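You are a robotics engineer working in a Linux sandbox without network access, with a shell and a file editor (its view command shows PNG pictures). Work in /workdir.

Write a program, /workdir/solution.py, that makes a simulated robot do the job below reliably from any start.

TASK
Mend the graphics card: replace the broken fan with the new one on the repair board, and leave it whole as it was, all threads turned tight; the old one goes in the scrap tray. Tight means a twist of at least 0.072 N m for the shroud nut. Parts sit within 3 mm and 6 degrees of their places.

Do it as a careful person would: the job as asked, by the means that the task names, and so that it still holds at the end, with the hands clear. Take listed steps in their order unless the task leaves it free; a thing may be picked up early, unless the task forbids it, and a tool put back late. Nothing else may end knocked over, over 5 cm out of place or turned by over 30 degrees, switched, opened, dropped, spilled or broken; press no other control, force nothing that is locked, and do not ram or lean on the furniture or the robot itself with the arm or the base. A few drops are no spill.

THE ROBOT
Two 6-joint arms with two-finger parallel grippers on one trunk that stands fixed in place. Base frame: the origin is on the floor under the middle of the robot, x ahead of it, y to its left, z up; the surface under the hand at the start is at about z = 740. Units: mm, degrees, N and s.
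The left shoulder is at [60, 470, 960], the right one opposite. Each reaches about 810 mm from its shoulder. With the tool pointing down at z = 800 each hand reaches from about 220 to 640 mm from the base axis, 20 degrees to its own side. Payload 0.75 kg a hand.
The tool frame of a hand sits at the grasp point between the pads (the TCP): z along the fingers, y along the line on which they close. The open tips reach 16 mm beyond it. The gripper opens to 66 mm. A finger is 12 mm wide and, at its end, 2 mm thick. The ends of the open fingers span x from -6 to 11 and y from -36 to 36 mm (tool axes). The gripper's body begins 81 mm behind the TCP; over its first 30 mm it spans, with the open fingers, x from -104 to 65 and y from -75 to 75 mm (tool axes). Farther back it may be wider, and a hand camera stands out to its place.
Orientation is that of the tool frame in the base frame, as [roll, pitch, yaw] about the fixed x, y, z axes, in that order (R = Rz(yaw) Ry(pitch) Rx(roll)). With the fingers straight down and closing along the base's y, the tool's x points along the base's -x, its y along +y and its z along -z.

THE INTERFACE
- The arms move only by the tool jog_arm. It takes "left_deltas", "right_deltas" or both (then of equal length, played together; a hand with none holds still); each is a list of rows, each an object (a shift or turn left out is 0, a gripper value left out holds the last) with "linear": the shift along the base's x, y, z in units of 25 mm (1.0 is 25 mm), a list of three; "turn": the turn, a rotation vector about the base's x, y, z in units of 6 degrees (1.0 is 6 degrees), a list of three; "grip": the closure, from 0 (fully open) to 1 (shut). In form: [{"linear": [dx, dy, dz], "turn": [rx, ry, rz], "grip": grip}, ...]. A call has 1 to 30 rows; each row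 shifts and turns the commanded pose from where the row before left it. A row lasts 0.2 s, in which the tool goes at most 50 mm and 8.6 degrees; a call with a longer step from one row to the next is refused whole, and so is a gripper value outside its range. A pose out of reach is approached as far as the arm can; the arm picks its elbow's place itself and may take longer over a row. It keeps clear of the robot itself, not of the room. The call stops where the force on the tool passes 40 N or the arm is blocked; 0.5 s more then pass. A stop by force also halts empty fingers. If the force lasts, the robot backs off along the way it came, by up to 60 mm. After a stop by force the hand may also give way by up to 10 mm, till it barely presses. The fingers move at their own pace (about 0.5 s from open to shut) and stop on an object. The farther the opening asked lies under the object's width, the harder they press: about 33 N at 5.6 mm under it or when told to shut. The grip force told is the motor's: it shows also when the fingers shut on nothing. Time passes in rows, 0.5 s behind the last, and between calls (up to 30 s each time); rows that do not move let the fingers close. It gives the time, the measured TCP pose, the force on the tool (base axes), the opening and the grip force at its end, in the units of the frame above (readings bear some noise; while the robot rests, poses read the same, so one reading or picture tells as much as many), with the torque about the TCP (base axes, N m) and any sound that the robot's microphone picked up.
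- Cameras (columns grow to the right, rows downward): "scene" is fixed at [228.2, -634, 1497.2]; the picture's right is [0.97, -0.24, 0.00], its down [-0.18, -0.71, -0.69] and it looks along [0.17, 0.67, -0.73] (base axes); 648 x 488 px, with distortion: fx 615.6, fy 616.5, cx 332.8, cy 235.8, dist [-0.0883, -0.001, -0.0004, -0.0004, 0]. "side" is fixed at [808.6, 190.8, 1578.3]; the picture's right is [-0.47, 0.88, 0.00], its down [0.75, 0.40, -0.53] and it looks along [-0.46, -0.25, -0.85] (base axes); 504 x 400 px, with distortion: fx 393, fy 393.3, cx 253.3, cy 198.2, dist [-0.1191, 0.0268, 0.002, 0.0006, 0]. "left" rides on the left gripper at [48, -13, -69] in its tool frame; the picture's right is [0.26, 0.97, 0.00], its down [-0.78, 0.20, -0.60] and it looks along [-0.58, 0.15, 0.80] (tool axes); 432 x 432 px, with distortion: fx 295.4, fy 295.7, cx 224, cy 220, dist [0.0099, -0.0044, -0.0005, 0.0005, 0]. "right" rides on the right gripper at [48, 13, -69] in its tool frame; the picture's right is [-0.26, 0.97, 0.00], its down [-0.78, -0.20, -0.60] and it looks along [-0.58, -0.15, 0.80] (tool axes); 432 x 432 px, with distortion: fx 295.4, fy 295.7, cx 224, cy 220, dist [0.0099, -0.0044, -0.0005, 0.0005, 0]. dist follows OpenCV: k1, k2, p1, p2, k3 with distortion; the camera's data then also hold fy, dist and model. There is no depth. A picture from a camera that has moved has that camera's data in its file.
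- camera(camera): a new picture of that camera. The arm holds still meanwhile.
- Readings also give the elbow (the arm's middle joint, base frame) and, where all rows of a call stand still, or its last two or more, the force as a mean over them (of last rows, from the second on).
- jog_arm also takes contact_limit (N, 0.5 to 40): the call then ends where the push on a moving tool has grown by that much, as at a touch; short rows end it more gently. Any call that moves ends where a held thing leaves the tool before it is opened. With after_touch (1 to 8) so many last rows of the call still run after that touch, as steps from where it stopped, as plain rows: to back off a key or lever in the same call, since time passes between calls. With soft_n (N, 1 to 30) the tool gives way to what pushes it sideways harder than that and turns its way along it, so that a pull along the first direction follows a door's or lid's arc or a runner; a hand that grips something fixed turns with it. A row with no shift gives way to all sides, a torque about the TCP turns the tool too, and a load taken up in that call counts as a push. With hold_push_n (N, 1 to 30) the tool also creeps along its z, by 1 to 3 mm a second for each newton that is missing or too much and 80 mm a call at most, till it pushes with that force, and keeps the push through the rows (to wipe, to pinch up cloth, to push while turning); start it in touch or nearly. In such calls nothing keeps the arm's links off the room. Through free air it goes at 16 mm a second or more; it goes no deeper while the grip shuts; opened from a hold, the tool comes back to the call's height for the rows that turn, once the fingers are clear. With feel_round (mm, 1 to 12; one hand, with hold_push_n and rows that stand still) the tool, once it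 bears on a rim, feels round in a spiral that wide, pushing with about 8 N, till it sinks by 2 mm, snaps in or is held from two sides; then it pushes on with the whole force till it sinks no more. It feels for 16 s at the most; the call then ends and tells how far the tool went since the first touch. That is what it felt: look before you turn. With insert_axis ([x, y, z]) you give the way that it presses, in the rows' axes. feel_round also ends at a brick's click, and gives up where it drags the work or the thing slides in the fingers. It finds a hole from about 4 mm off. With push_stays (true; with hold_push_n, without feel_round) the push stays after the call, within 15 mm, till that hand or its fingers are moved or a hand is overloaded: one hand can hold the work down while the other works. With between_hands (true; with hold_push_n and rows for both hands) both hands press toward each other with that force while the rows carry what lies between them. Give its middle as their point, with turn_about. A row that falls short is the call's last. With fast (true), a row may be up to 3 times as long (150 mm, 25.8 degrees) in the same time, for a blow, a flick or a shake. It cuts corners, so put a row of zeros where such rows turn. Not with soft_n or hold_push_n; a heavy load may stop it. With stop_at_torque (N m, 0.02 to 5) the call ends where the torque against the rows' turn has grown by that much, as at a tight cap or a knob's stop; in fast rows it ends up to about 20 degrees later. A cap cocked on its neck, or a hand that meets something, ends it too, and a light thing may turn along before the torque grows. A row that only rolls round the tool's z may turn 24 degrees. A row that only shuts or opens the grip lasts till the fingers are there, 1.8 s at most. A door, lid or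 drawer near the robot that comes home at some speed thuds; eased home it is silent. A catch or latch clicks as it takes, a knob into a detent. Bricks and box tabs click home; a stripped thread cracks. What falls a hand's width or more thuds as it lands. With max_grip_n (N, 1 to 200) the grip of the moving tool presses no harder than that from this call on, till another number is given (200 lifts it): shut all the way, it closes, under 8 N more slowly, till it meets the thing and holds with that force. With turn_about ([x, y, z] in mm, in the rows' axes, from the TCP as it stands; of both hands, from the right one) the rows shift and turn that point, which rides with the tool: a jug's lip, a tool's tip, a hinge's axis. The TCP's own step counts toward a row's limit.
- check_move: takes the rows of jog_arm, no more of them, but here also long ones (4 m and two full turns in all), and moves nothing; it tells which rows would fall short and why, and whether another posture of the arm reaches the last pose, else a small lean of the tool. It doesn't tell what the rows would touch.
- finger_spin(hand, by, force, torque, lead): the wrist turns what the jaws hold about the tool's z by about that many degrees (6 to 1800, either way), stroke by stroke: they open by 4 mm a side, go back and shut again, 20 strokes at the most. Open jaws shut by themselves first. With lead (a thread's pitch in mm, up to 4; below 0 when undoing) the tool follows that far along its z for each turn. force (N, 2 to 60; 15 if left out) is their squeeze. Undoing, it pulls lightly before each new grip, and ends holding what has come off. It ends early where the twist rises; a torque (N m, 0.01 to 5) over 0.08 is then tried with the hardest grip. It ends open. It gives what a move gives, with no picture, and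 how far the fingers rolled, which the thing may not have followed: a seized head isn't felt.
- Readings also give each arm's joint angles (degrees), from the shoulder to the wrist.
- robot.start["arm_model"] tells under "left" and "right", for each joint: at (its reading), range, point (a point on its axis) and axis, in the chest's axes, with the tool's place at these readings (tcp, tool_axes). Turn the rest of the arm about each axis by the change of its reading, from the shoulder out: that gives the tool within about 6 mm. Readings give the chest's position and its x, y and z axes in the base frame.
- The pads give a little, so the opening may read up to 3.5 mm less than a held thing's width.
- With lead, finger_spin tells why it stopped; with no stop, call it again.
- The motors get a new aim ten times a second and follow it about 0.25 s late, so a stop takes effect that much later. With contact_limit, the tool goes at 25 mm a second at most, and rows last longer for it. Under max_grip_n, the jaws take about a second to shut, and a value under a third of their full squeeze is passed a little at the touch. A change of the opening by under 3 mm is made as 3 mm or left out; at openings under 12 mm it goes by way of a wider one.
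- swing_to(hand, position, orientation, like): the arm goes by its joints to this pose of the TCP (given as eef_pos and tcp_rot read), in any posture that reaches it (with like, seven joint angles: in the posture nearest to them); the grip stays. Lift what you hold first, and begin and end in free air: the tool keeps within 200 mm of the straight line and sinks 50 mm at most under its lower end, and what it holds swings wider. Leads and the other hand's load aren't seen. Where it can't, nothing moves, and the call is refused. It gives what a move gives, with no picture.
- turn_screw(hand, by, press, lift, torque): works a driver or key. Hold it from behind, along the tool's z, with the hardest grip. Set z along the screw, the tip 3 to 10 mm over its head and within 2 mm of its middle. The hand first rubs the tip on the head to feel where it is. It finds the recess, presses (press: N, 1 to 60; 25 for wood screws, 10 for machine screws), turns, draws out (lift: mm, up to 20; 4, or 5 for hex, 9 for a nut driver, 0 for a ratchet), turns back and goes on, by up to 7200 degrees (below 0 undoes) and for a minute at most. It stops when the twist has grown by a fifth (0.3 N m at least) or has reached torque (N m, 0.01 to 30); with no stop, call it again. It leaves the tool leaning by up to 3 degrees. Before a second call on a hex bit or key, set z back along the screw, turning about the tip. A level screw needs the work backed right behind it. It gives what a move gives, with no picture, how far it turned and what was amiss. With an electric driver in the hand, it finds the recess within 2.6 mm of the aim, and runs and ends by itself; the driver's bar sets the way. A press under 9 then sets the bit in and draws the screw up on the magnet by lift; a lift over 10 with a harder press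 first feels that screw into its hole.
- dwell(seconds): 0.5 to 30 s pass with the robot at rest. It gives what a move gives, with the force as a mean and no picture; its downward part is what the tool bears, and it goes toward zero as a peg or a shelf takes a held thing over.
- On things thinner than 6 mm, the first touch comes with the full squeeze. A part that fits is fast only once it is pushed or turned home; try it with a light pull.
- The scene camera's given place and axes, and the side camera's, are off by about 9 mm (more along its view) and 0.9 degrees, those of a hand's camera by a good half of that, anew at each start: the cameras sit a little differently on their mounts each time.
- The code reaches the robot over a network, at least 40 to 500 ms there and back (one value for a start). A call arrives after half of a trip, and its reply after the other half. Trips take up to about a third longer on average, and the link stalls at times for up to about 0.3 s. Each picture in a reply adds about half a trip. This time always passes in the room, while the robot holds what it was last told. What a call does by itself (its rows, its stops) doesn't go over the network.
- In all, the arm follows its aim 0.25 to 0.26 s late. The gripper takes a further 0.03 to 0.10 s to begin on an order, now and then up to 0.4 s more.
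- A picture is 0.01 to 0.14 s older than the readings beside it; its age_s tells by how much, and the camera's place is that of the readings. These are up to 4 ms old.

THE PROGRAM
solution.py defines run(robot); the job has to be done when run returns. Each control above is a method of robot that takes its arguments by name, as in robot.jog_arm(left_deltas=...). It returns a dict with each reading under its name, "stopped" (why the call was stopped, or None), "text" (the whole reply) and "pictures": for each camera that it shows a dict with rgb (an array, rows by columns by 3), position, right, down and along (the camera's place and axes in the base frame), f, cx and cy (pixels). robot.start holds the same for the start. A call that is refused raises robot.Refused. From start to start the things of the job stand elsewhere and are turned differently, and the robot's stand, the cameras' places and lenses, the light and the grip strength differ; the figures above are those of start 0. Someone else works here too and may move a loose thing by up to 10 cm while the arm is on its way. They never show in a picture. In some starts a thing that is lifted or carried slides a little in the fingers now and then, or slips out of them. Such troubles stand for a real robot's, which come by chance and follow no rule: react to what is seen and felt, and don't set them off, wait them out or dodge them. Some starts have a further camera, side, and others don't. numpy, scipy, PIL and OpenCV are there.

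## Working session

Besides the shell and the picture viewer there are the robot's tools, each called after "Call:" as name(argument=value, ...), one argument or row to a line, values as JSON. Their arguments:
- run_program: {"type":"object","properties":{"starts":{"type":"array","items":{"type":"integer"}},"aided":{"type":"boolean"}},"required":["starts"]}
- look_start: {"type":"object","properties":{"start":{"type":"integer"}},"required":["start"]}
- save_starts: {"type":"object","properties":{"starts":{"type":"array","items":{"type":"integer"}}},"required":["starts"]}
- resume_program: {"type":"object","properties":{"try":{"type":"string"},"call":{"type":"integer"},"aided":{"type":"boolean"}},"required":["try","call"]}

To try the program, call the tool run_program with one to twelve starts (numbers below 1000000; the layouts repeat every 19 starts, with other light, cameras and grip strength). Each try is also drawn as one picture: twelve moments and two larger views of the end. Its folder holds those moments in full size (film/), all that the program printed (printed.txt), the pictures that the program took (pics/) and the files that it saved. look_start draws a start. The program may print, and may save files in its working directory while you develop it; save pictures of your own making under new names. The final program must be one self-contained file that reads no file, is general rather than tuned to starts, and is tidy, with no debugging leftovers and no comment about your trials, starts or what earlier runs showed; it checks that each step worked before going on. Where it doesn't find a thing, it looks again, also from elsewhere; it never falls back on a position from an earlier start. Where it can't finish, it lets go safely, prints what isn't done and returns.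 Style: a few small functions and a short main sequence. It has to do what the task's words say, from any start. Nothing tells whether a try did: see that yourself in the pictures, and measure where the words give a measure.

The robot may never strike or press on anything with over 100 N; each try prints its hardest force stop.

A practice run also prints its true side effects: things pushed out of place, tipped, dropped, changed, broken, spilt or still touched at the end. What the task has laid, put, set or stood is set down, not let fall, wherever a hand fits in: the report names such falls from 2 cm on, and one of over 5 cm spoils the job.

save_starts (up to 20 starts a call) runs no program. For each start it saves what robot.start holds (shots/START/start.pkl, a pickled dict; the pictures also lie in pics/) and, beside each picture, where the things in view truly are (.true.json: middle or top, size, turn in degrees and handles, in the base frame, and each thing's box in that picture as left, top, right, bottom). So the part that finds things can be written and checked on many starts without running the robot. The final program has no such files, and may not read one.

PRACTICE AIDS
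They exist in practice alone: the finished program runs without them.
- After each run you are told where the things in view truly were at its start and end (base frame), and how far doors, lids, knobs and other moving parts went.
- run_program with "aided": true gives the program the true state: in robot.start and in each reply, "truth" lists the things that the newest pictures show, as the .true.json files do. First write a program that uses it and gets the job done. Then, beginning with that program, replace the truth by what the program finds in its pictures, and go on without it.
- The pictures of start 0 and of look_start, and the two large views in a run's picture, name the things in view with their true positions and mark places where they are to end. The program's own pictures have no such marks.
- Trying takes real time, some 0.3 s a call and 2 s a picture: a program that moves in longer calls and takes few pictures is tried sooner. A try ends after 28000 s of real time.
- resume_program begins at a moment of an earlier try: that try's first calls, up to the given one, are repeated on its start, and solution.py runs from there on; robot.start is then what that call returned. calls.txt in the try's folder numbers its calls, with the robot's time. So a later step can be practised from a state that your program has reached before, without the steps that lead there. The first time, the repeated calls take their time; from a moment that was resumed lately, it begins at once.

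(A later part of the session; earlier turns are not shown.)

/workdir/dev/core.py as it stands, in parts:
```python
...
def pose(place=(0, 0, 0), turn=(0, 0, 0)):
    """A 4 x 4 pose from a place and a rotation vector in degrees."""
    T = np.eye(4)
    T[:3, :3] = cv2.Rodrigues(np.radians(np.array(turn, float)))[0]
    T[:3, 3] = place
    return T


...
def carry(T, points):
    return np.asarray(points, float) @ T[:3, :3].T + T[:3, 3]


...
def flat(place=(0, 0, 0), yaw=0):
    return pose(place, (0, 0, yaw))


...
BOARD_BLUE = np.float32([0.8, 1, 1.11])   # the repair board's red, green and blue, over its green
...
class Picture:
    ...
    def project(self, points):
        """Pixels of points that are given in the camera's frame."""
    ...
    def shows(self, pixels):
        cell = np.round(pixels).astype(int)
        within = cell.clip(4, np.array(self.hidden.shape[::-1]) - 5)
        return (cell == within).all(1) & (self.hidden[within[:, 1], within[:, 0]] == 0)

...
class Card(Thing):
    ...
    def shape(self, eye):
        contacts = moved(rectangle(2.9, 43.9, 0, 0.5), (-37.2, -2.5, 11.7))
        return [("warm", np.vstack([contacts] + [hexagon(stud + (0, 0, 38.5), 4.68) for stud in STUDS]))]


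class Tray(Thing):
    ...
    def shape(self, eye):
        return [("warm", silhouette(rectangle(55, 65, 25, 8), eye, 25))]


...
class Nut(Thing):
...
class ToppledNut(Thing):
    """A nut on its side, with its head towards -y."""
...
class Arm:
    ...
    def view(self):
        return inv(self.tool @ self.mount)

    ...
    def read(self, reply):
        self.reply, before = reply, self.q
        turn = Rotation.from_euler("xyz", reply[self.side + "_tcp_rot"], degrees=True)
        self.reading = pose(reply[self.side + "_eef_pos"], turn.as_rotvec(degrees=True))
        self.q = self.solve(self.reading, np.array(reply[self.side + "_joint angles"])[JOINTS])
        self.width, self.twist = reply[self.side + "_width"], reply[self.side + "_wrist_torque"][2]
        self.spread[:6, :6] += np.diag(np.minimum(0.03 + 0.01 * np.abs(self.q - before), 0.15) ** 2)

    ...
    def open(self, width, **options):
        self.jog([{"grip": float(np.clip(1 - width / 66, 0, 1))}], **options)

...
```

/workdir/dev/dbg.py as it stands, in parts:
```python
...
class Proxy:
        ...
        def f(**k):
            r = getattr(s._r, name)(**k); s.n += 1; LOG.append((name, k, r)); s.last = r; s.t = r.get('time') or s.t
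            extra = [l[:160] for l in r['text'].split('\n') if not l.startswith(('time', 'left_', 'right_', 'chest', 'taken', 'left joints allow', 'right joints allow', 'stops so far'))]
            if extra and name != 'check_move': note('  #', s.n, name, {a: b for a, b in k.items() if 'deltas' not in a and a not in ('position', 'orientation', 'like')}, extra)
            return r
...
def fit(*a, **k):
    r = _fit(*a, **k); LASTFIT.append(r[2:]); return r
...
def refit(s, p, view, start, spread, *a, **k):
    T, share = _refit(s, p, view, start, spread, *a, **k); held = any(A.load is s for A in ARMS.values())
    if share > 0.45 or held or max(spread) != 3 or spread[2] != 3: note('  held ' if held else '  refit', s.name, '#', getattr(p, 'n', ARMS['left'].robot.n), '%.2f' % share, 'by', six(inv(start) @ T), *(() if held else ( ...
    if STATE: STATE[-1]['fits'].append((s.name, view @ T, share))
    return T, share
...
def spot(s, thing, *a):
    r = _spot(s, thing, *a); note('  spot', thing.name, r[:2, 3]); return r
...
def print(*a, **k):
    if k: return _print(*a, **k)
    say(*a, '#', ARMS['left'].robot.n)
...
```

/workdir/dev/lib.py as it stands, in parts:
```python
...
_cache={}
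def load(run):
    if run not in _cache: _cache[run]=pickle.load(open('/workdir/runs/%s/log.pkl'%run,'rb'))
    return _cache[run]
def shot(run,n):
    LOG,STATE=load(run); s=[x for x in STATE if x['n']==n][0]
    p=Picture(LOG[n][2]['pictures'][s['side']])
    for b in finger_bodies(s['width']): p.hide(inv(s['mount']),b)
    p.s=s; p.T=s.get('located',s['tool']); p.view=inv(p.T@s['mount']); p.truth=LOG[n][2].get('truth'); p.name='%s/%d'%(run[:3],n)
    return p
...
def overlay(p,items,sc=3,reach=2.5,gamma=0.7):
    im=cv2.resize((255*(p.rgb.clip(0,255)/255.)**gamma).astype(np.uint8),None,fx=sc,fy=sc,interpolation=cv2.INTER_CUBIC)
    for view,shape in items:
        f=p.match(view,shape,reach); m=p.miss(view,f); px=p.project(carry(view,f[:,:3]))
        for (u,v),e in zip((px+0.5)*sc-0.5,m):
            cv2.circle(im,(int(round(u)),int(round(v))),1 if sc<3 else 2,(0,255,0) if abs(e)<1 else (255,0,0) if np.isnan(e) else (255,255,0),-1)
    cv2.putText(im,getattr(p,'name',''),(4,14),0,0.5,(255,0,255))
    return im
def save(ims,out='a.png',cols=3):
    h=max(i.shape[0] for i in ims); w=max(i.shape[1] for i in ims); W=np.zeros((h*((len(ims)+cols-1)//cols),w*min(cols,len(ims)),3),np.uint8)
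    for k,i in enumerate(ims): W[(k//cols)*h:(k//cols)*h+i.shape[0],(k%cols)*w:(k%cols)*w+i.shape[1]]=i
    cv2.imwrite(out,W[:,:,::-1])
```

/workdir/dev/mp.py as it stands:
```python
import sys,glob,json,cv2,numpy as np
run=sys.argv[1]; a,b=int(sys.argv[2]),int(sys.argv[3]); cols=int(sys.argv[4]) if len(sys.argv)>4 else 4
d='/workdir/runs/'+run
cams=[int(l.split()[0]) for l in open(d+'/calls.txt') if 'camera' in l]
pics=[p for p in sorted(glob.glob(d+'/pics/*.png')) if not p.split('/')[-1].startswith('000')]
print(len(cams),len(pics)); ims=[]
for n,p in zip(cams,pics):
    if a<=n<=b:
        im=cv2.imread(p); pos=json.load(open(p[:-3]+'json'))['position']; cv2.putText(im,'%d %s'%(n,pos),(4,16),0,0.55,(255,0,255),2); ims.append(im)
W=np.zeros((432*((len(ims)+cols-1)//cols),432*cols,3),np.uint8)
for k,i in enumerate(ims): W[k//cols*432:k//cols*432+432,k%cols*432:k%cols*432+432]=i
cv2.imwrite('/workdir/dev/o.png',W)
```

View /workdir/dev/o.png

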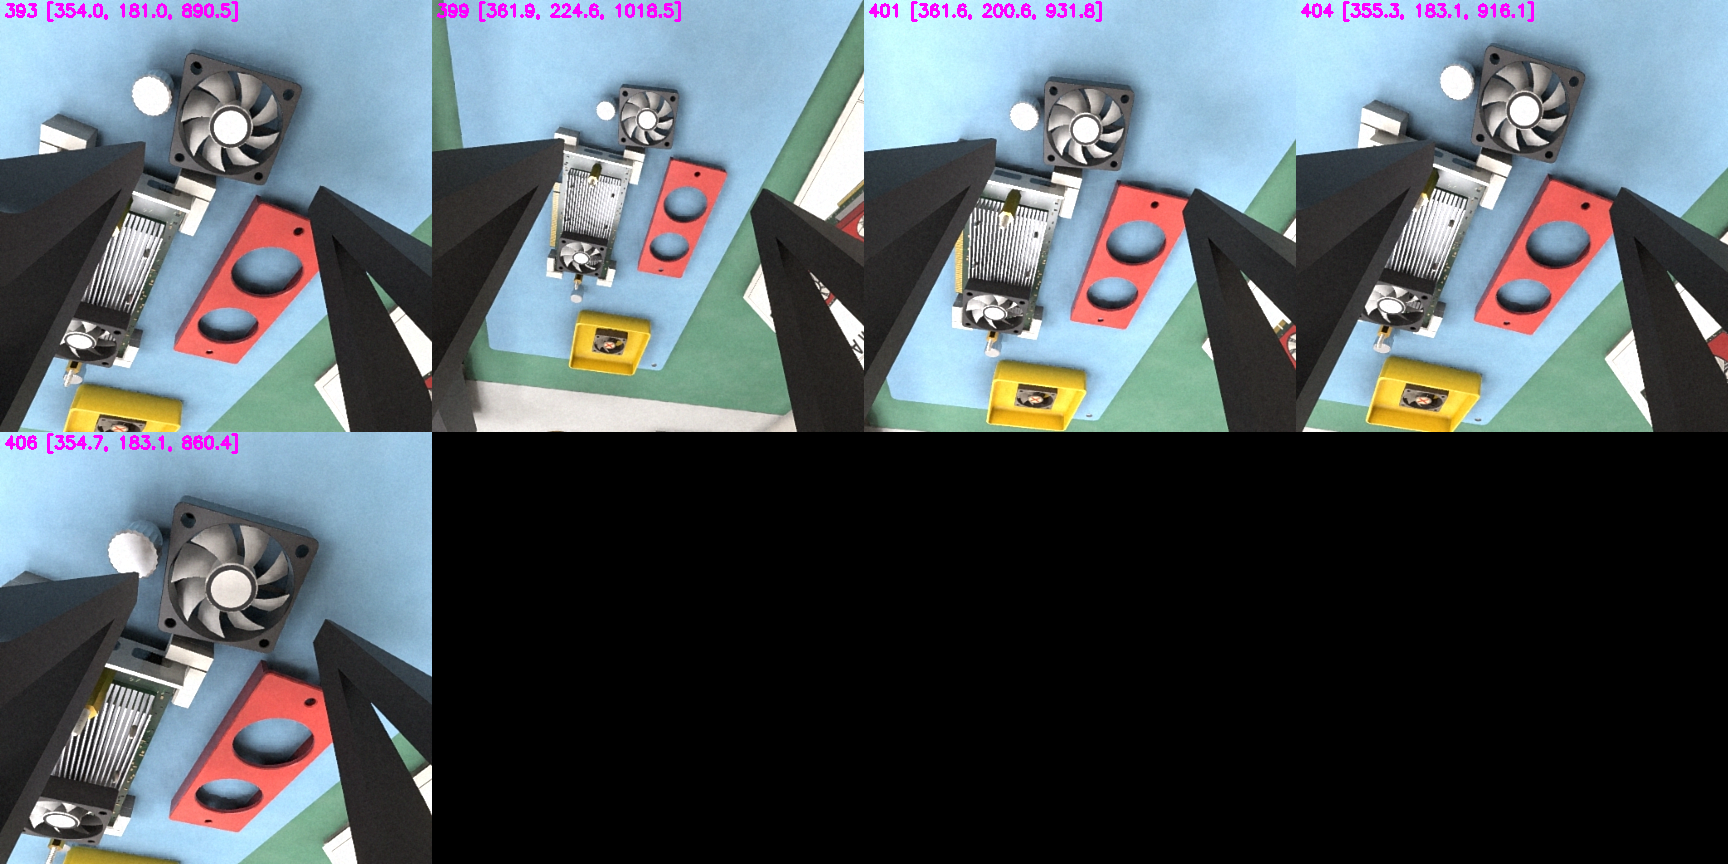

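```bash
cd /workdir && awk '/DROPPED left nut/,/# 515/' runs/047_start264/log.txt | cut -c1-150 | head -40;  awk '/# 604/,/# 646/' runs/047_start264/log.txt | cut -c1-150 | tail -12; python3 dev/mp.py 047_start264 471 490 4
```

```text
DROPPED left nut at [  0.44 100.11  56.47] [(343, 122, 758, -169, 0), (342, -102, 758, -108, 0)] # 471
  HELD [ 0.89 90.49 84.07] (4, 25)
dropped # 471
  refit left nut # 477 0.47 by [ 0.7   0.3  -0.58  0.36  0.14  0.  ] at [-33.3  -86.7   -0.58] [(343, 122, 758, -169, 0), (342, -102, 758, -108, 0)]
  refit left nut # 477 0.46 by [-0.09 -0.29  0.2  -0.28 -0.   -0.  ] at [ 258.91 -224.29   46.2 ] [(343, 122, 758, -169, 0), (342, -102, 758, -108, 0)
  refit toppled nut # 477 0.71 by [-0.79 -0.06  1.22  0.54 -0.16  1.25] at [-30.98  89.21   1.22] [(343, 122, 758, -169, 0), (342, -102, 758, -108, 0)
  refit toppled nut # 477 0.53 by [-0.42 -0.36  0.53 -0.22 -0.04 -1.32] at [-35.33 -87.44   0.53] [(343, 122, 758, -169, 0), (342, -102, 758, -108, 0)
  refit toppled nut # 477 0.53 by [-3.28  0.34  5.35  0.07 -0.44 -0.15] at [ 264.02 -254.31    5.35] [(343, 122, 758, -169, 0), (342, -102, 758, -108,
  refit toppled nut # 479 0.45 by [-0.7   1.03  2.06 -0.03 -0.06  0.43] at [-32.    88.53   3.29] [(343, 122, 758, -169, 0), (342, -102, 758, -108, 0)
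  refit left nut # 481 0.17 by [-1.02  1.9  -0.28 -0.17 -0.11 -0.  ] at [-34.32 -84.79  -0.85] [(343, 122, 758, -169, 0), (342, -102, 758, -108, 0)]
  refit left nut # 484 0.47 by [ 0.64  0.4  -0.22 -0.2   0.42 -0.  ] at [ 257.64 -248.6    -0.22] [(343, 122, 758, -169, 0), (342, -102, 758, -108, 0)
  refit left nut # 484 0.47 by [ 2.63  0.56 -1.09 -0.15  0.38  0.  ] at [-32.37 -86.44  -1.09] [(343, 122, 758, -169, 0), (342, -102, 758, -108, 0)]
  refit left nut # 484 0.46 by [ 0.24  0.36 -0.64 -0.25  0.29 -0.  ] at [ 261.24 -302.64   -0.64] [(343, 122, 758, -169, 0), (342, -102, 758, -108, 0)
  refit left nut # 484 0.46 by [ 1.78  0.5  -0.28  0.64  0.48  0.  ] at [  14.78 -150.5    -0.28] [(343, 122, 758, -169, 0), (342, -102, 758, -108, 0)
  refit toppled nut # 484 0.46 by [-2.4   0.94  2.17 -0.08 -0.07 -0.16] at [ 258.47 -142.08   48.17] [(343, 122, 758, -169, 0), (342, -102, 758, -108,
  refit left nut # 486 0.25 by [ 0.03 -4.73  5.07  0.32  0.04  0.  ] at [ 257.71 -253.31    4.86] [(343, 122, 758, -169, 0), (342, -102, 758, -108, 0)
  refit left nut # 488 0.22 by [-2.73  0.17  0.32 -0.04 -0.26  0.  ] at [-35.09 -86.27  -0.75] [(343, 122, 758, -169, 0), (342, -102, 758, -108, 0)]
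  refit left nut # 491 0.46 by [-0.04  0.78 -1.33 -0.14 -0.28 -0.  ] at [ 266.96 -274.22   44.67] [(343, 122, 758, -169, 0), (342, -102, 758, -108, 0)
  refit toppled nut # 491 0.46 by [ 0.65  0.61  0.28 -0.17  0.05  1.15] at [31.58 88.78  0.28] [(343, 122, 758, -169, 0), (342, -102, 758, -108, 0)]
  refit toppled nut # 491 0.47 by [-0.35  0.11 -0.42  0.08 -0.18  1.1 ] at [-34.35 -88.89  -0.42] [(343, 122, 758, -169, 0), (342, -102, 758, -108, 0)
  refit toppled nut # 491 0.47 by [-2.63  0.57  0.07  0.01 -0.19 -0.16] at [-37.63  70.57   0.07] [(343, 122, 758, -169, 0), (342, -102, 758, -108, 0)
  refit toppled nut # 491 0.47 by [ 0.39  0.36 -0.68 -0.35  0.02  0.47] at [22.65 86.41 45.32] [(343, 122, 758, -169, 0), (342, -102, 758, -108, 0)]
  refit toppled nut # 491 0.47 by [ 2.37  0.26  3.03 -0.33  0.01  0.55] at [ 271.37 -274.74   49.03] [(343, 122, 758, -169, 0), (342, -102, 758, -108,
  refit left nut # 494 0.45 by [ 2.45  0.25 -0.8  -0.1   0.43  0.  ] at [-32.55 -87.75  -0.8 ] [(343, 122, 758, -169, 0), (342, -102, 758, -108, 0)]
  refit left nut # 494 0.47 by [ 0.16  0.15 -0.2  -0.48  0.06 -0.  ] at [ 257.16 -133.85   45.8 ] [(343, 122, 758, -169, 0), (342, -102, 758, -108, 0)
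  refit toppled nut # 494 0.56 by [-2.14 -0.19  1.19  0.28 -0.31 -0.2 ] at [32.56 87.93  1.19] [(343, 122, 758, -169, 0), (342, -102, 758, -108, 0)]
  refit toppled nut # 494 0.49 by [-3.39  0.22  5.16  0.23 -0.5   0.29] at [ 264.17 -259.23    5.16] [(343, 122, 758, -169, 0), (342, -102, 758, -108,
  refit toppled nut # 494 0.51 by [-2.48  0.88  1.87 -0.14 -0.08 -0.27] at [ 259.5  -143.17   47.87] [(343, 122, 758, -169, 0), (342, -102, 758, -108,
  refit toppled nut # 494 0.51 by [ 0.19  1.33  0.06 -0.69  0.    0.16] at [-22.02 109.66  46.06] [(343, 122, 758, -169, 0), (342, -102, 758, -108, 0)
  refit left nut # 496 0.37 by [-1.14 -0.26 -1.58 -1.7   2.05 -0.  ] at [ 256.02 -134.13   44.23] [(343, 122, 758, -169, 0), (342, -102, 758, -108, 0)
  refit toppled nut # 499 0.49 by [ 1.8   0.18  2.22 -0.43 -0.01  0.56] at [ 268.8  -275.82   48.22] [(343, 122, 758, -169, 0), (342, -102, 758, -108,
  refit left nut # 502 0.58 by [ 0.4  -0.45  0.93  0.22 -0.24  0.  ] at [265.4  -41.45   0.93] [(343, 122, 758, -169, 0), (342, -102, 758, -108, 0)]
  refit left nut # 502 0.46 by [-0.38 -0.05 -0.65 -0.15  0.1  -0.  ] at [228.62  52.95  45.35] [(343, 122, 758, -169, 0), (342, -102, 758, -108, 0)]
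  refit left nut # 502 0.47 by [-0.59 -0.25 -0.49  0.    0.12  0.  ] at [218.41  27.75  45.51] [(343, 122, 758, -169, 0), (342, -102, 758, -108, 0)]
  refit toppled nut # 502 0.59 by [ 2.08 -0.    3.45 -0.13 -0.02 -0.08] at [270.92 -44.8    3.45] [(343, 122, 758, -169, 0), (342, -102, 758, -108, 0)
  refit toppled nut # 502 0.51 by [ 1.68 -0.03  2.34  0.02 -0.14 -0.08] at [234.65  51.68  48.34] [(343, 122, 758, -169, 0), (342, -102, 758, -108, 0)
  refit toppled nut # 502 0.51 by [ 1.71  0.49  1.67 -0.32 -0.01 -0.05] at [224.77  25.18  47.67] [(343, 122, 758, -169, 0), (342, -102, 758, -108, 0)
  refit left nut # 504 0.22 by [-5.39 -1.56 -0.59 -0.01 -0.44 -0.  ] at [260.01 -43.01   0.31] [(343, 122, 758, -169, 0), (342, -102, 758, -108, 0)]
  refit left nut # 506 0.20 by [ 1.11  0.85  0.29 -3.1   0.53  0.  ] at [219.52  28.6   45.81] [(343, 122, 758, -169, 0), (342, -102, 758, -108, 0)]
  refit toppled nut # 510 0.60 by [-3.05 -0.13  1.6   0.19 -0.09  0.84] at [ 33.27 -91.96   1.6 ] [(343, 122, 758, -169, 0), (342, -102, 758, -108, 0)
  refit left nut # 636 0.47 by [-0.78 -0.54 -0.26 -0.27 -0.05  0.  ] at [229.22  53.46  45.74] [(343, 122, 758, -169, 0), (342, -102, 758, -108, 0)]
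  refit left nut # 636 0.47 by [ 0.82 -0.    0.82 -0.27 -0.03 -0.  ] at [ 269.82 -113.     46.82] [(343, 122, 758, -169, 0), (342, -102, 758, -108, 0)
  refit toppled nut # 636 0.60 by [ 2.34 -0.07  3.78 -0.27  0.1  -0.01] at [271.14 -43.96   3.78] [(343, 122, 758, -169, 0), (342, -102, 758, -108, 0)
  refit toppled nut # 636 0.58 by [ 2.19  0.99  1.72 -0.22  0.02 -0.04] at [236.33  50.6   47.72] [(343, 122, 758, -169, 0), (342, -102, 758, -108, 0)
  refit toppled nut # 636 0.46 by [ 2.26 -0.6   2.65 -0.05  0.27  0.1 ] at [ 249.33 -118.09   48.65] [(343, 122, 758, -169, 0), (342, -102, 758, -108,
  refit toppled nut # 636 0.57 by [-0.86  0.49  1.85  0.66  0.18  0.5 ] at [222.98  21.84  47.85] [(343, 122, 758, -169, 0), (342, -102, 758, -108, 0)
  refit left nut # 638 0.22 by [-4.09 -2.76  0.42  0.09 -0.28  0.  ] at [261.06 -43.38   1.43] [(343, 122, 758, -169, 0), (342, -102, 758, -108, 0)]
  refit left nut # 640 0.39 by [ 4.2   0.82  1.54  2.51 -2.94 -0.  ] at [233.41  54.29  47.28] [(343, 122, 758, -169, 0), (342, -102, 758, -108, 0)]
  refit left nut # 642 0.61 by [-4.47  0.16 -5.46 -4.84 -3.2  -0.01] at [ 265.35 -112.87   41.36] [(343, 122, 758, -169, 0), (342, -102, 758, -108, 0)
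  choose left nut 16 None
  choose left nut 32 ('right', 330, 0, 32, 'cramped', 0)
  locate right # 646 False 0 0.00 7 jump [0. 0. 0. 0. 0. 0.]
193 193
```

View /workdir/dev/o.png

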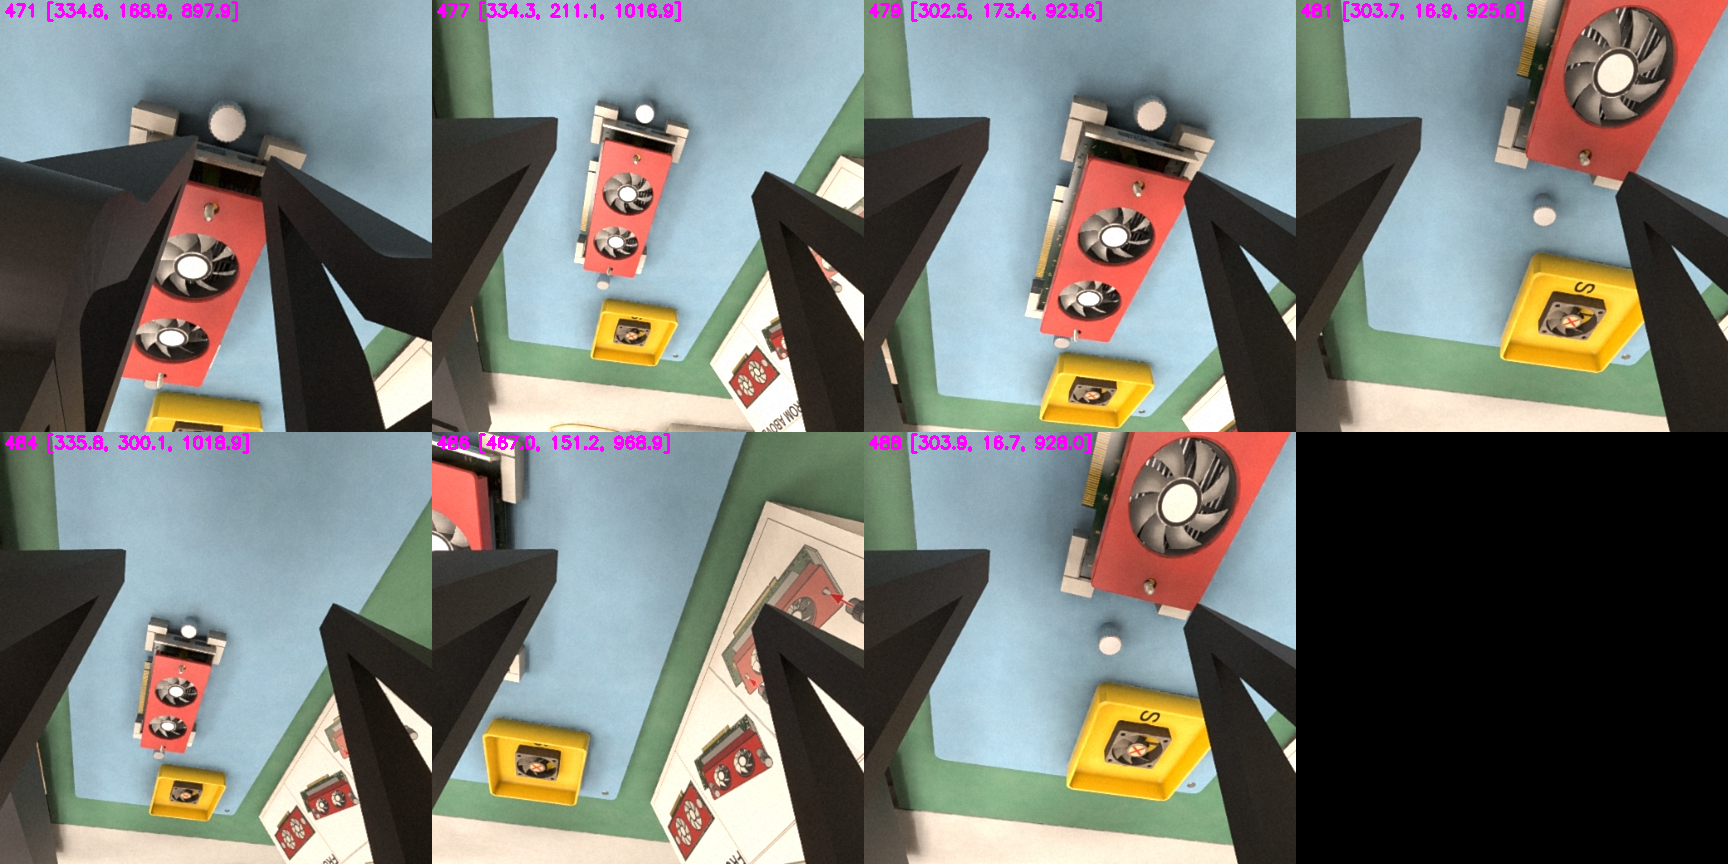

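```bash
cd /workdir && cat > dev/t62.py <<'E'
exec(open('/workdir/dev/lib.py').read())
run='047_start264'; nut=Nut('n'); ims=[]
for n in (477,479,484,491):
    p=shot(run,n)
    print(n,[g[:2,3] for g in nut.spot(p,p.view,0)])
    T,share=nut.refit(p,p.view,flat((0,100,0)),(3,3,3,2,2,3)); print('  ',T[:3,3],share)
    u,v=(p.project(carry(p.view@T,[[0,0,20]]))[0]).astype(int)
    ims.append(overlay(p,[(p.view@T,nut.shape)],sc=6)[6*(v-30):6*(v+30),6*(u-30):6*(u+30)])
    L=p.layers['steel'][v-30:v+30,u-30:u+30]; ims.append(cv2.resize(np.dstack([(L*2+128).clip(0,255).astype(np.uint8)]*3),None,fx=6,fy=6,interpolation=0))
save(ims,'/workdir/a.png',4)
E
python3 dev/t62.py
```

```text
477 [array([   0., -124.]), array([-34., -87.]), array([-34., -34.]), array([-34.,  40.])]
   [ -0.08 100.04   0.21] 0.2982456140350877
479 [array([   0., -128.]), array([ 0., 99.]), array([-33., -85.]), array([-33., -75.])]
   [ 0.07 99.47  0.32] 0.5862068965517241
484 [array([   1., -128.]), array([-34., -86.]), array([-34.,  41.]), array([-34., -65.])]
   [ 0.95 99.88  0.34] 0.3103448275862069
491 [array([   0., -125.]), array([-35.,  68.]), array([-34., -89.]), array([-34., -68.])]
   [  0. 100.   0.] 0.0Traceback (most recent call last):
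  File "/workdir/dev/t62.py", line 9, in <module>
    L=p.layers['steel'][v-30:v+30,u-30:u+30]; ims.append(cv2.resize(np.dstack([(L*2+128).clip(0,255).astype(np.uint8)]*3),None,fx=6,fy=6,interpolation=0))
                                                         ~~~~~~~~~~^^^^^^^^^^^^^^^^^^^^^^^^^^^^^^^^^^^^^^^^^^^^^^^^^^^^^^^^^^^^^^^^^^^^^^^^^^^^^^^^^^^^^^
cv2.error: OpenCV(4.12.0) /io/opencv/modules/imgproc/src/resize.cpp:4208: error: (-215:Assertion failed) !ssize.empty() in function 'resize'
```

View /workdir/a.png

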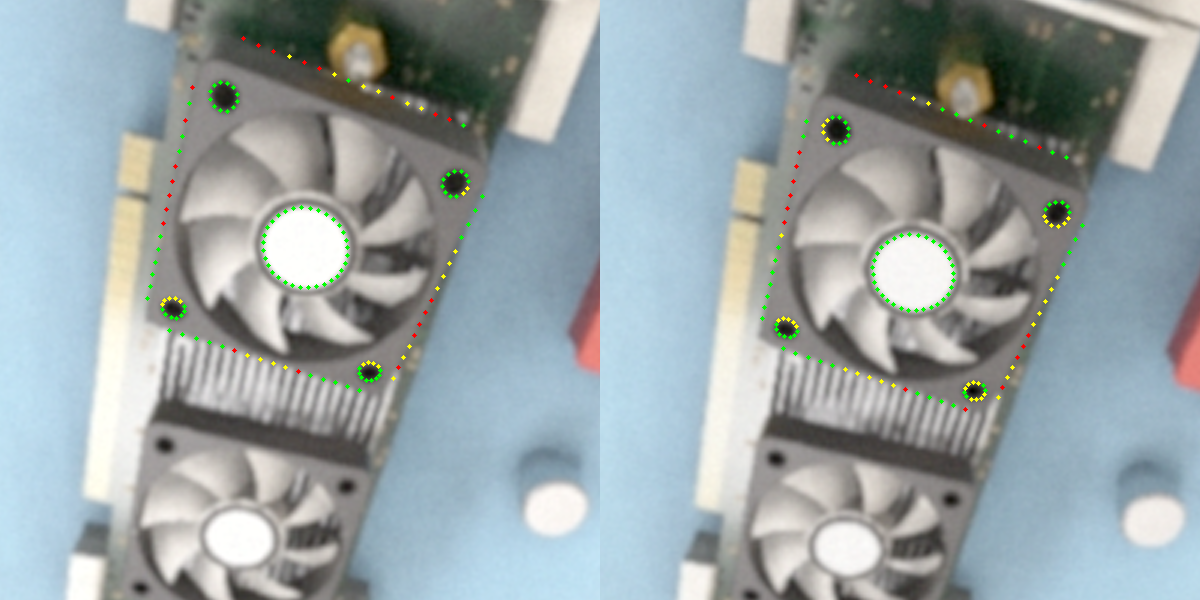

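```bash
cd /workdir && sed -i 's/(477,479,484,491)/(477,479,484)/; s/a.png.,4/a.png'"'"',6/' dev/t62.py && python3 dev/t62.py >/dev/null
```

```text
(no output)
```

View /workdir/a.png

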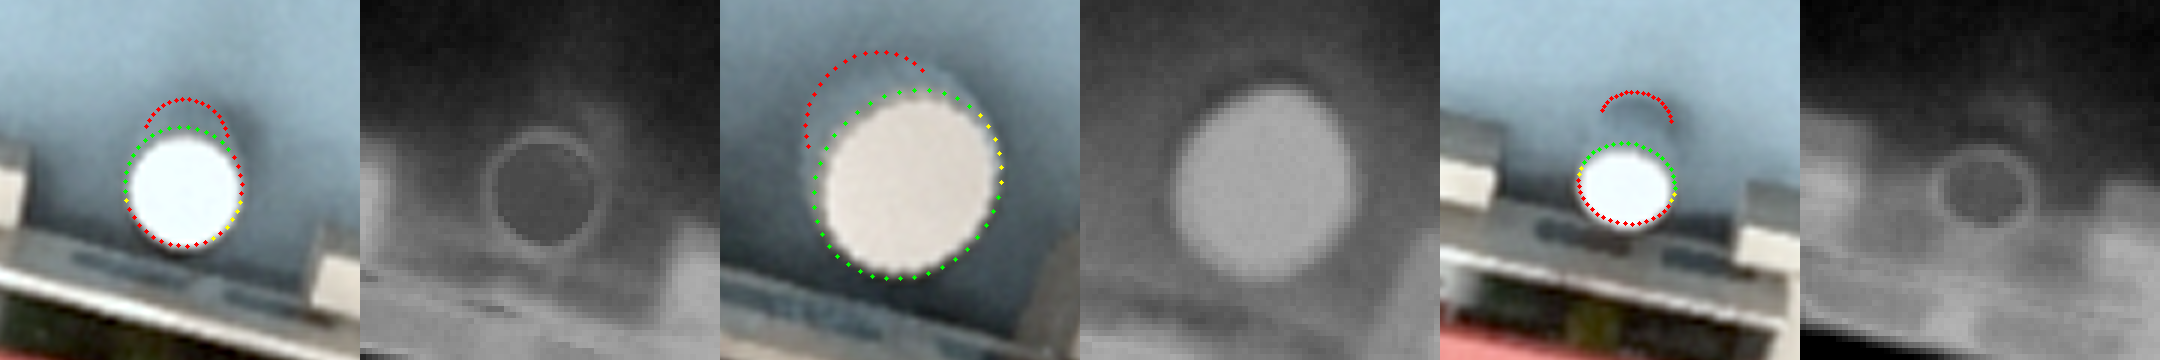

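```bash
cd /workdir && cat > dev/t63.py <<'E'
exec(open('/workdir/dev/lib.py').read())
import glob
_bal=balanced
def gain(rgb):
    blue = rgb[..., 2] - rgb[..., 0]; bluest = np.percentile(blue, 99)
    board = np.median(rgb[blue >= min(0.6 * bluest, bluest)], 0).clip(1)
    return (BOARD_BLUE * board[1] / board).clip(0.8, 1.2)
def layers(raw,v):
    raw=raw.astype(np.float32); g_=gain(raw); rgb=raw*g_
    if v!='A': rgb=np.minimum(rgb,255*g_.min())
    r,g,b=np.moveaxis(rgb,2,0); st=np.minimum(r-b,g-r+30)
    if v=='C': st=st+0.5*(raw.min(2)-215).clip(0)
    if v=='D': st=np.minimum(r-0.85*b-25,g-r+30)
    if v=='E': st=np.minimum(1.2*r-b-30,g-r+30)
    return {'steel':st,'cool':g-r}
rows=[]
for run in sys.argv[2:]:
    LOG,STATE=load(run)
    for s in STATE:
        fits=[f for f in s['fits'] if f[0] in('left nut','right nut')]
        if len(fits)!=1 or fits[0][2]<0.2: continue
        p=shot(run,s['n']); V=fits[0][1]; nut=Nut('n'); held=s['load']==fits[0][0]; z=(inv(p.view)@V)[2,3]
        row=[held,z>35]
        for v in 'ABCDE':
            p.layers.update(layers(LOG[s['n']][2]['pictures'][s['side']]['rgb'],v))
            x,_,hits,share=fit([(p,lambda x:V@pose(x[:3],x[3:]),nut.shape)],np.zeros(6),np.diag([1.5,1.5,1.5,.7,.7,1])**2,5)
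            row+=[share,*x[:3]]
        rows.append(row)
    _cache.clear()
np.save(sys.argv[1],np.array(rows,float))
E
(python3 dev/t63.py /tmp/n1.npy $(cd runs; ls -d 047_* 044_*) & python3 dev/t63.py /tmp/n2.npy $(cd runs; ls -d 045_* 043_*); wait)
cat > dev/t64.py <<'E'
import numpy as np
np.set_printoptions(precision=2,suppress=True,linewidth=200)
R=np.vstack([np.load('/tmp/n1.npy'),np.load('/tmp/n2.npy')])
for held in (0,1):
  for hi in (0,1):
    S=R[(R[:,0]==held)&(R[:,1]==hi)][:,2:]; S=S.reshape(len(S),-1,4); print('held',held,'high',hi,len(S))
    for k in range(S.shape[1]): print('   ','ABCDEFG'[k],'mean %.3f'%S[:,k,0].mean(),'pct',np.percentile(S[:,k,0],[1,5,25]),'shift',S[:,k,1:].mean(0),S[:,k,1:].std(0))
E
python3 dev/t64.py
```

```text
held 0 high 0 436
    A mean 0.670 pct [0.22 0.5  0.68] shift [ 0.01  0.01 -0.14] [0.05 0.11 0.28]
    B mean 0.669 pct [0.22 0.5  0.68] shift [ 0.01  0.01 -0.14] [0.05 0.11 0.28]
    C mean 0.656 pct [0.22 0.42 0.67] shift [ 0.02  0.   -0.22] [0.07 0.11 0.35]
    D mean 0.645 pct [0.22 0.47 0.63] shift [ 0.08 -0.03 -0.44] [0.08 0.16 0.46]
    E mean 0.642 pct [0.23 0.45 0.62] shift [ 0.08 -0.04 -0.44] [0.09 0.16 0.46]
held 0 high 1 109
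    A mean 0.626 pct [0.21 0.3  0.58] shift [-0.   -0.03  0.09] [0.07 0.13 0.28]
    B mean 0.626 pct [0.21 0.3  0.58] shift [-0.01 -0.03  0.08] [0.09 0.13 0.29]
    C mean 0.625 pct [0.21 0.29 0.58] shift [-0.01 -0.02  0.06] [0.14 0.15 0.31]
    D mean 0.682 pct [0.21 0.31 0.67] shift [-0.01 -0.04  0.06] [0.11 0.17 0.41]
    E mean 0.694 pct [0.21 0.31 0.67] shift [ 0.   -0.05 -0.02] [0.11 0.17 0.41]
held 1 high 0 369
    A mean 0.537 pct [0.37 0.43 0.52] shift [0.   0.01 0.01] [0.05 0.07 0.13]
    B mean 0.537 pct [0.37 0.43 0.52] shift [0.   0.01 0.01] [0.05 0.07 0.13]
    C mean 0.537 pct [0.37 0.43 0.52] shift [0.   0.01 0.  ] [0.06 0.07 0.13]
    D mean 0.543 pct [0.46 0.48 0.51] shift [ 0.08 -0.   -0.17] [0.1  0.11 0.22]
    E mean 0.545 pct [0.46 0.48 0.52] shift [ 0.08 -0.01 -0.16] [0.1  0.1  0.23]
held 1 high 1 970
    A mean 0.568 pct [0.23 0.36 0.49] shift [ 0.01 -0.   -0.02] [0.05 0.08 0.14]
    B mean 0.570 pct [0.23 0.36 0.5 ] shift [ 0.01 -0.   -0.02] [0.05 0.08 0.16]
    C mean 0.562 pct [0.23 0.36 0.49] shift [ 0.01 -0.01 -0.03] [0.05 0.08 0.14]
    D mean 0.615 pct [0.33 0.44 0.54] shift [ 0.02 -0.01  0.  ] [0.13 0.12 0.28]
    E mean 0.627 pct [0.36 0.44 0.56] shift [ 0.02 -0.01 -0.02] [0.14 0.13 0.29]
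```

```bash
cd /workdir && cat > dev/t65.py <<'E'
exec(open('/workdir/dev/t63.py').read().split('rows=[]')[0])
run='047_start264'; nut=Nut('n'); LOG,STATE=load(run)
for s in STATE:
    n=s['n']
    if not 476<n<516: continue
    p=shot(run,n); px=p.project(carry(p.view,[[0,100,20]]))
    if not p.shows(px)[0]: continue
    out=[]
    for v in 'ABCDE':
        p.layers.update(layers(LOG[n][2]['pictures'][s['side']]['rgb'],v))
        rank=[k for k,g in enumerate(nut.spot(p,p.view,0)) if norm(g[:2,3]-(0,100))<5]
        T,share=nut.refit(p,p.view,flat((0,100,0)),(3,3,3,2,2,3)); out.append('%s %s %.2f'%(v,rank,share))
    print(n,'h %.0f'%p.T[2,3],*out,sep=' | ')
E
python3 dev/t65.py
```

```text
477 | h 201 | A [] 0.30 | B [] 0.42 | C [1] 0.37 | D [1] 0.43 | E [1] 0.41
479 | h 107 | A [1] 0.59 | B [1] 0.59 | C [1] 0.59 | D [0] 0.55 | E [0] 0.57
484 | h 204 | A [] 0.31 | B [] 0.34 | C [1] 0.29 | D [0] 0.69 | E [0] 0.69
494 | h 202 | A [] 0.31 | B [] 0.41 | C [1] 0.31 | D [1] 0.43 | E [1] 0.47
502 | h 204 | A [] 0.27 | B [] 0.25 | C [1] 0.46 | D [0] 0.68 | E [0] 0.68
510 | h 198 | A [] 0.34 | B [] 0.34 | C [] 0.34 | D [] 0.34 | E [] 0.34
512 | h 108 | A [] 0.32 | B [] 0.32 | C [] 0.29 | D [] 0.31 | E [] 0.31
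515 | h 203 | A [] 0.27 | B [] 0.27 | C [] 0.27 | D [] 0.24 | E [] 0.29
```

```bash
cd /workdir && python3 - <<'E'
s=open('dev/t63.py').read()
a=s.index("    if v=='C'"); b=s.index("    return {'steel'")
s=s[:a]+'''    if v=='C': st=np.minimum(1.12*r-b-10,g-r+30)
    if v=='D': st=np.minimum(1.2*r-b-15,g-r+30)
    if v=='E': st=np.minimum(1.15*r-b,g-r+30)
'''+s[b:]
open('dev/t63.py','w').write(s)
E
python3 dev/t65.py; (python3 dev/t63.py /tmp/n1.npy $(cd runs; ls -d 047_* 044_*) & python3 dev/t63.py /tmp/n2.npy $(cd runs; ls -d 045_* 043_*); wait); python3 dev/t64.py
```

```text
477 | h 201 | A [] 0.30 | B [] 0.42 | C [1] 0.43 | D [1] 0.45 | E [1] 0.53
479 | h 107 | A [1] 0.59 | B [1] 0.59 | C [0] 0.62 | D [0] 0.69 | E [1] 0.69
484 | h 204 | A [] 0.31 | B [] 0.34 | C [1] 0.48 | D [0] 0.69 | E [0] 0.69
494 | h 202 | A [] 0.31 | B [] 0.41 | C [1] 0.38 | D [1] 0.67 | E [1] 0.66
502 | h 204 | A [] 0.27 | B [] 0.25 | C [1] 0.68 | D [0] 0.68 | E [0] 0.68
510 | h 198 | A [] 0.34 | B [] 0.34 | C [] 0.34 | D [] 0.32 | E [] 0.29
512 | h 108 | A [] 0.32 | B [] 0.32 | C [] 0.29 | D [] 0.29 | E [] 0.29
515 | h 203 | A [] 0.27 | B [] 0.27 | C [] 0.27 | D [] 0.31 | E [] 0.25
held 0 high 0 436
    A mean 0.670 pct [0.22 0.5  0.68] shift [ 0.01  0.01 -0.14] [0.05 0.11 0.28]
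    B mean 0.669 pct [0.22 0.5  0.68] shift [ 0.01  0.01 -0.14] [0.05 0.11 0.28]
    C mean 0.658 pct [0.22 0.5  0.66] shift [ 0.06 -0.04 -0.33] [0.08 0.14 0.44]
    D mean 0.652 pct [0.23 0.49 0.64] shift [ 0.05 -0.06 -0.21] [0.09 0.13 0.47]
    E mean 0.664 pct [0.23 0.48 0.67] shift [ 0.01 -0.07  0.13] [0.09 0.19 0.48]
held 0 high 1 109
    A mean 0.626 pct [0.21 0.3  0.58] shift [-0.   -0.03  0.09] [0.07 0.13 0.28]
    B mean 0.626 pct [0.21 0.3  0.58] shift [-0.01 -0.03  0.08] [0.09 0.13 0.29]
    C mean 0.662 pct [0.21 0.3  0.63] shift [ 0.01 -0.04 -0.04] [0.1  0.16 0.34]
    D mean 0.664 pct [0.21 0.3  0.63] shift [ 0.02 -0.04 -0.03] [0.09 0.16 0.33]
    E mean 0.632 pct [0.21 0.29 0.6 ] shift [ 0.02 -0.04 -0.01] [0.1  0.15 0.3 ]
held 1 high 0 369
    A mean 0.537 pct [0.37 0.43 0.52] shift [0.   0.01 0.01] [0.05 0.07 0.13]
    B mean 0.537 pct [0.37 0.43 0.52] shift [0.   0.01 0.01] [0.05 0.07 0.13]
    C mean 0.544 pct [0.43 0.47 0.52] shift [ 0.05 -0.03 -0.06] [0.08 0.08 0.19]
    D mean 0.545 pct [0.43 0.48 0.53] shift [ 0.04 -0.04  0.02] [0.1  0.1  0.23]
    E mean 0.542 pct [0.4  0.45 0.52] shift [-0.02 -0.03  0.29] [0.11 0.21 0.21]
held 1 high 1 970
    A mean 0.568 pct [0.23 0.36 0.49] shift [ 0.01 -0.   -0.02] [0.05 0.08 0.14]
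    B mean 0.570 pct [0.23 0.36 0.5 ] shift [ 0.01 -0.   -0.02] [0.05 0.08 0.16]
    C mean 0.598 pct [0.32 0.42 0.53] shift [ 0.03  0.   -0.06] [0.12 0.11 0.24]
    D mean 0.604 pct [0.32 0.42 0.53] shift [ 0.04  0.01 -0.09] [0.14 0.13 0.27]
    E mean 0.573 pct [0.24 0.37 0.5 ] shift [ 0.05  0.02 -0.17] [0.14 0.13 0.26]
```

```bash
cd /workdir && cat > dev/t66.py <<'E'
exec(open('/workdir/dev/t63.py').read().split('rows=[]')[0])
rows=[]
for run in sorted(os.listdir('runs')):
    if run[:3] not in ('036','047','035') or not os.path.exists('runs/%s/log.pkl'%run) or 'toppled' not in open('runs/%s/log.txt'%run).read(): continue
    LOG,STATE=load(run); c=None
    for e in LOG:
        for t in (e[2].get('truth') or []):
            if t['name']=='graphics card' and c is None: c=np.array(t['centre'])[:2]+(4,-1)
    for s in STATE:
        fits=[f for f in s['fits'] if 'nut' in f[0]]
        if len(fits)!=1 or s['load'] or fits[0][2]<0.15: continue
        p=shot(run,s['n']); V=fits[0][1]; top='toppled' in fits[0][0]; nut=ToppledNut('n') if top else Nut('n'); T=inv(p.view)@V
        true=any(t['name']=='shroud nut' and norm(np.array(t['centre'])[:2]-c-T[:2,3])<6 and (abs(t['tilt']-90)<20)==top for t in p.truth)
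        row=[top,true]
        for v in 'AD':
            p.layers.update(layers(LOG[s['n']][2]['pictures'][s['side']]['rgb'],v))
            T2,share=nut.refit(p,p.view,T,(3,3,3,2,2,3)); row+=[share,*(T2-T)[:3,3]]
        rows.append(row)
    _cache.clear()
R=np.array(rows,float)
for top in (0,1):
  for true in (0,1):
    S=R[(R[:,0]==top)&(R[:,1]==true)][:,2:]; S=S.reshape(len(S),-1,4); print('toppled',top,'true',true,len(S))
    for k in range(2): print('   ','AD'[k],'mean %.3f'%S[:,k,0].mean(),'pct',np.percentile(S[:,k,0],[0,5,25,75,95,100]),'shift',S[:,k,1:].mean(0),S[:,k,1:].std(0))
E
python3 dev/t66.py
```

```text
toppled 0 true 0 31
    A mean 0.295 pct [0.17 0.19 0.22 0.32 0.52 0.61] shift [-0.08  0.07  0.07] [0.54 0.64 0.3 ]
    D mean 0.296 pct [0.17 0.17 0.23 0.33 0.52 0.61] shift [-0.07 -0.06  0.01] [0.77 0.18 0.46]
toppled 0 true 1 100
    A mean 0.690 pct [0.47 0.6  0.68 0.7  0.74 0.83] shift [ 0.02  0.01 -0.3 ] [0.14 0.27 0.52]
    D mean 0.686 pct [0.45 0.58 0.67 0.7  0.79 0.83] shift [ 0.08 -0.15 -0.67] [0.16 0.34 1.1 ]
toppled 1 true 0 24
    A mean 0.576 pct [0.18 0.36 0.45 0.7  0.86 0.87] shift [ 0.02 -0.01  0.2 ] [0.06 0.31 0.4 ]
    D mean 0.559 pct [0.24 0.38 0.45 0.67 0.72 0.75] shift [ 0.05 -0.36  1.14] [0.15 0.66 0.76]
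toppled 1 true 1 38
    A mean 0.793 pct [0.59 0.61 0.71 0.88 0.96 0.99] shift [-0.02  0.09  0.52] [0.26 0.27 1.02]
    D mean 0.822 pct [0.57 0.67 0.75 0.91 1.   1.  ] shift [0.03 0.14 0.51] [0.35 0.29 1.2 ]
```

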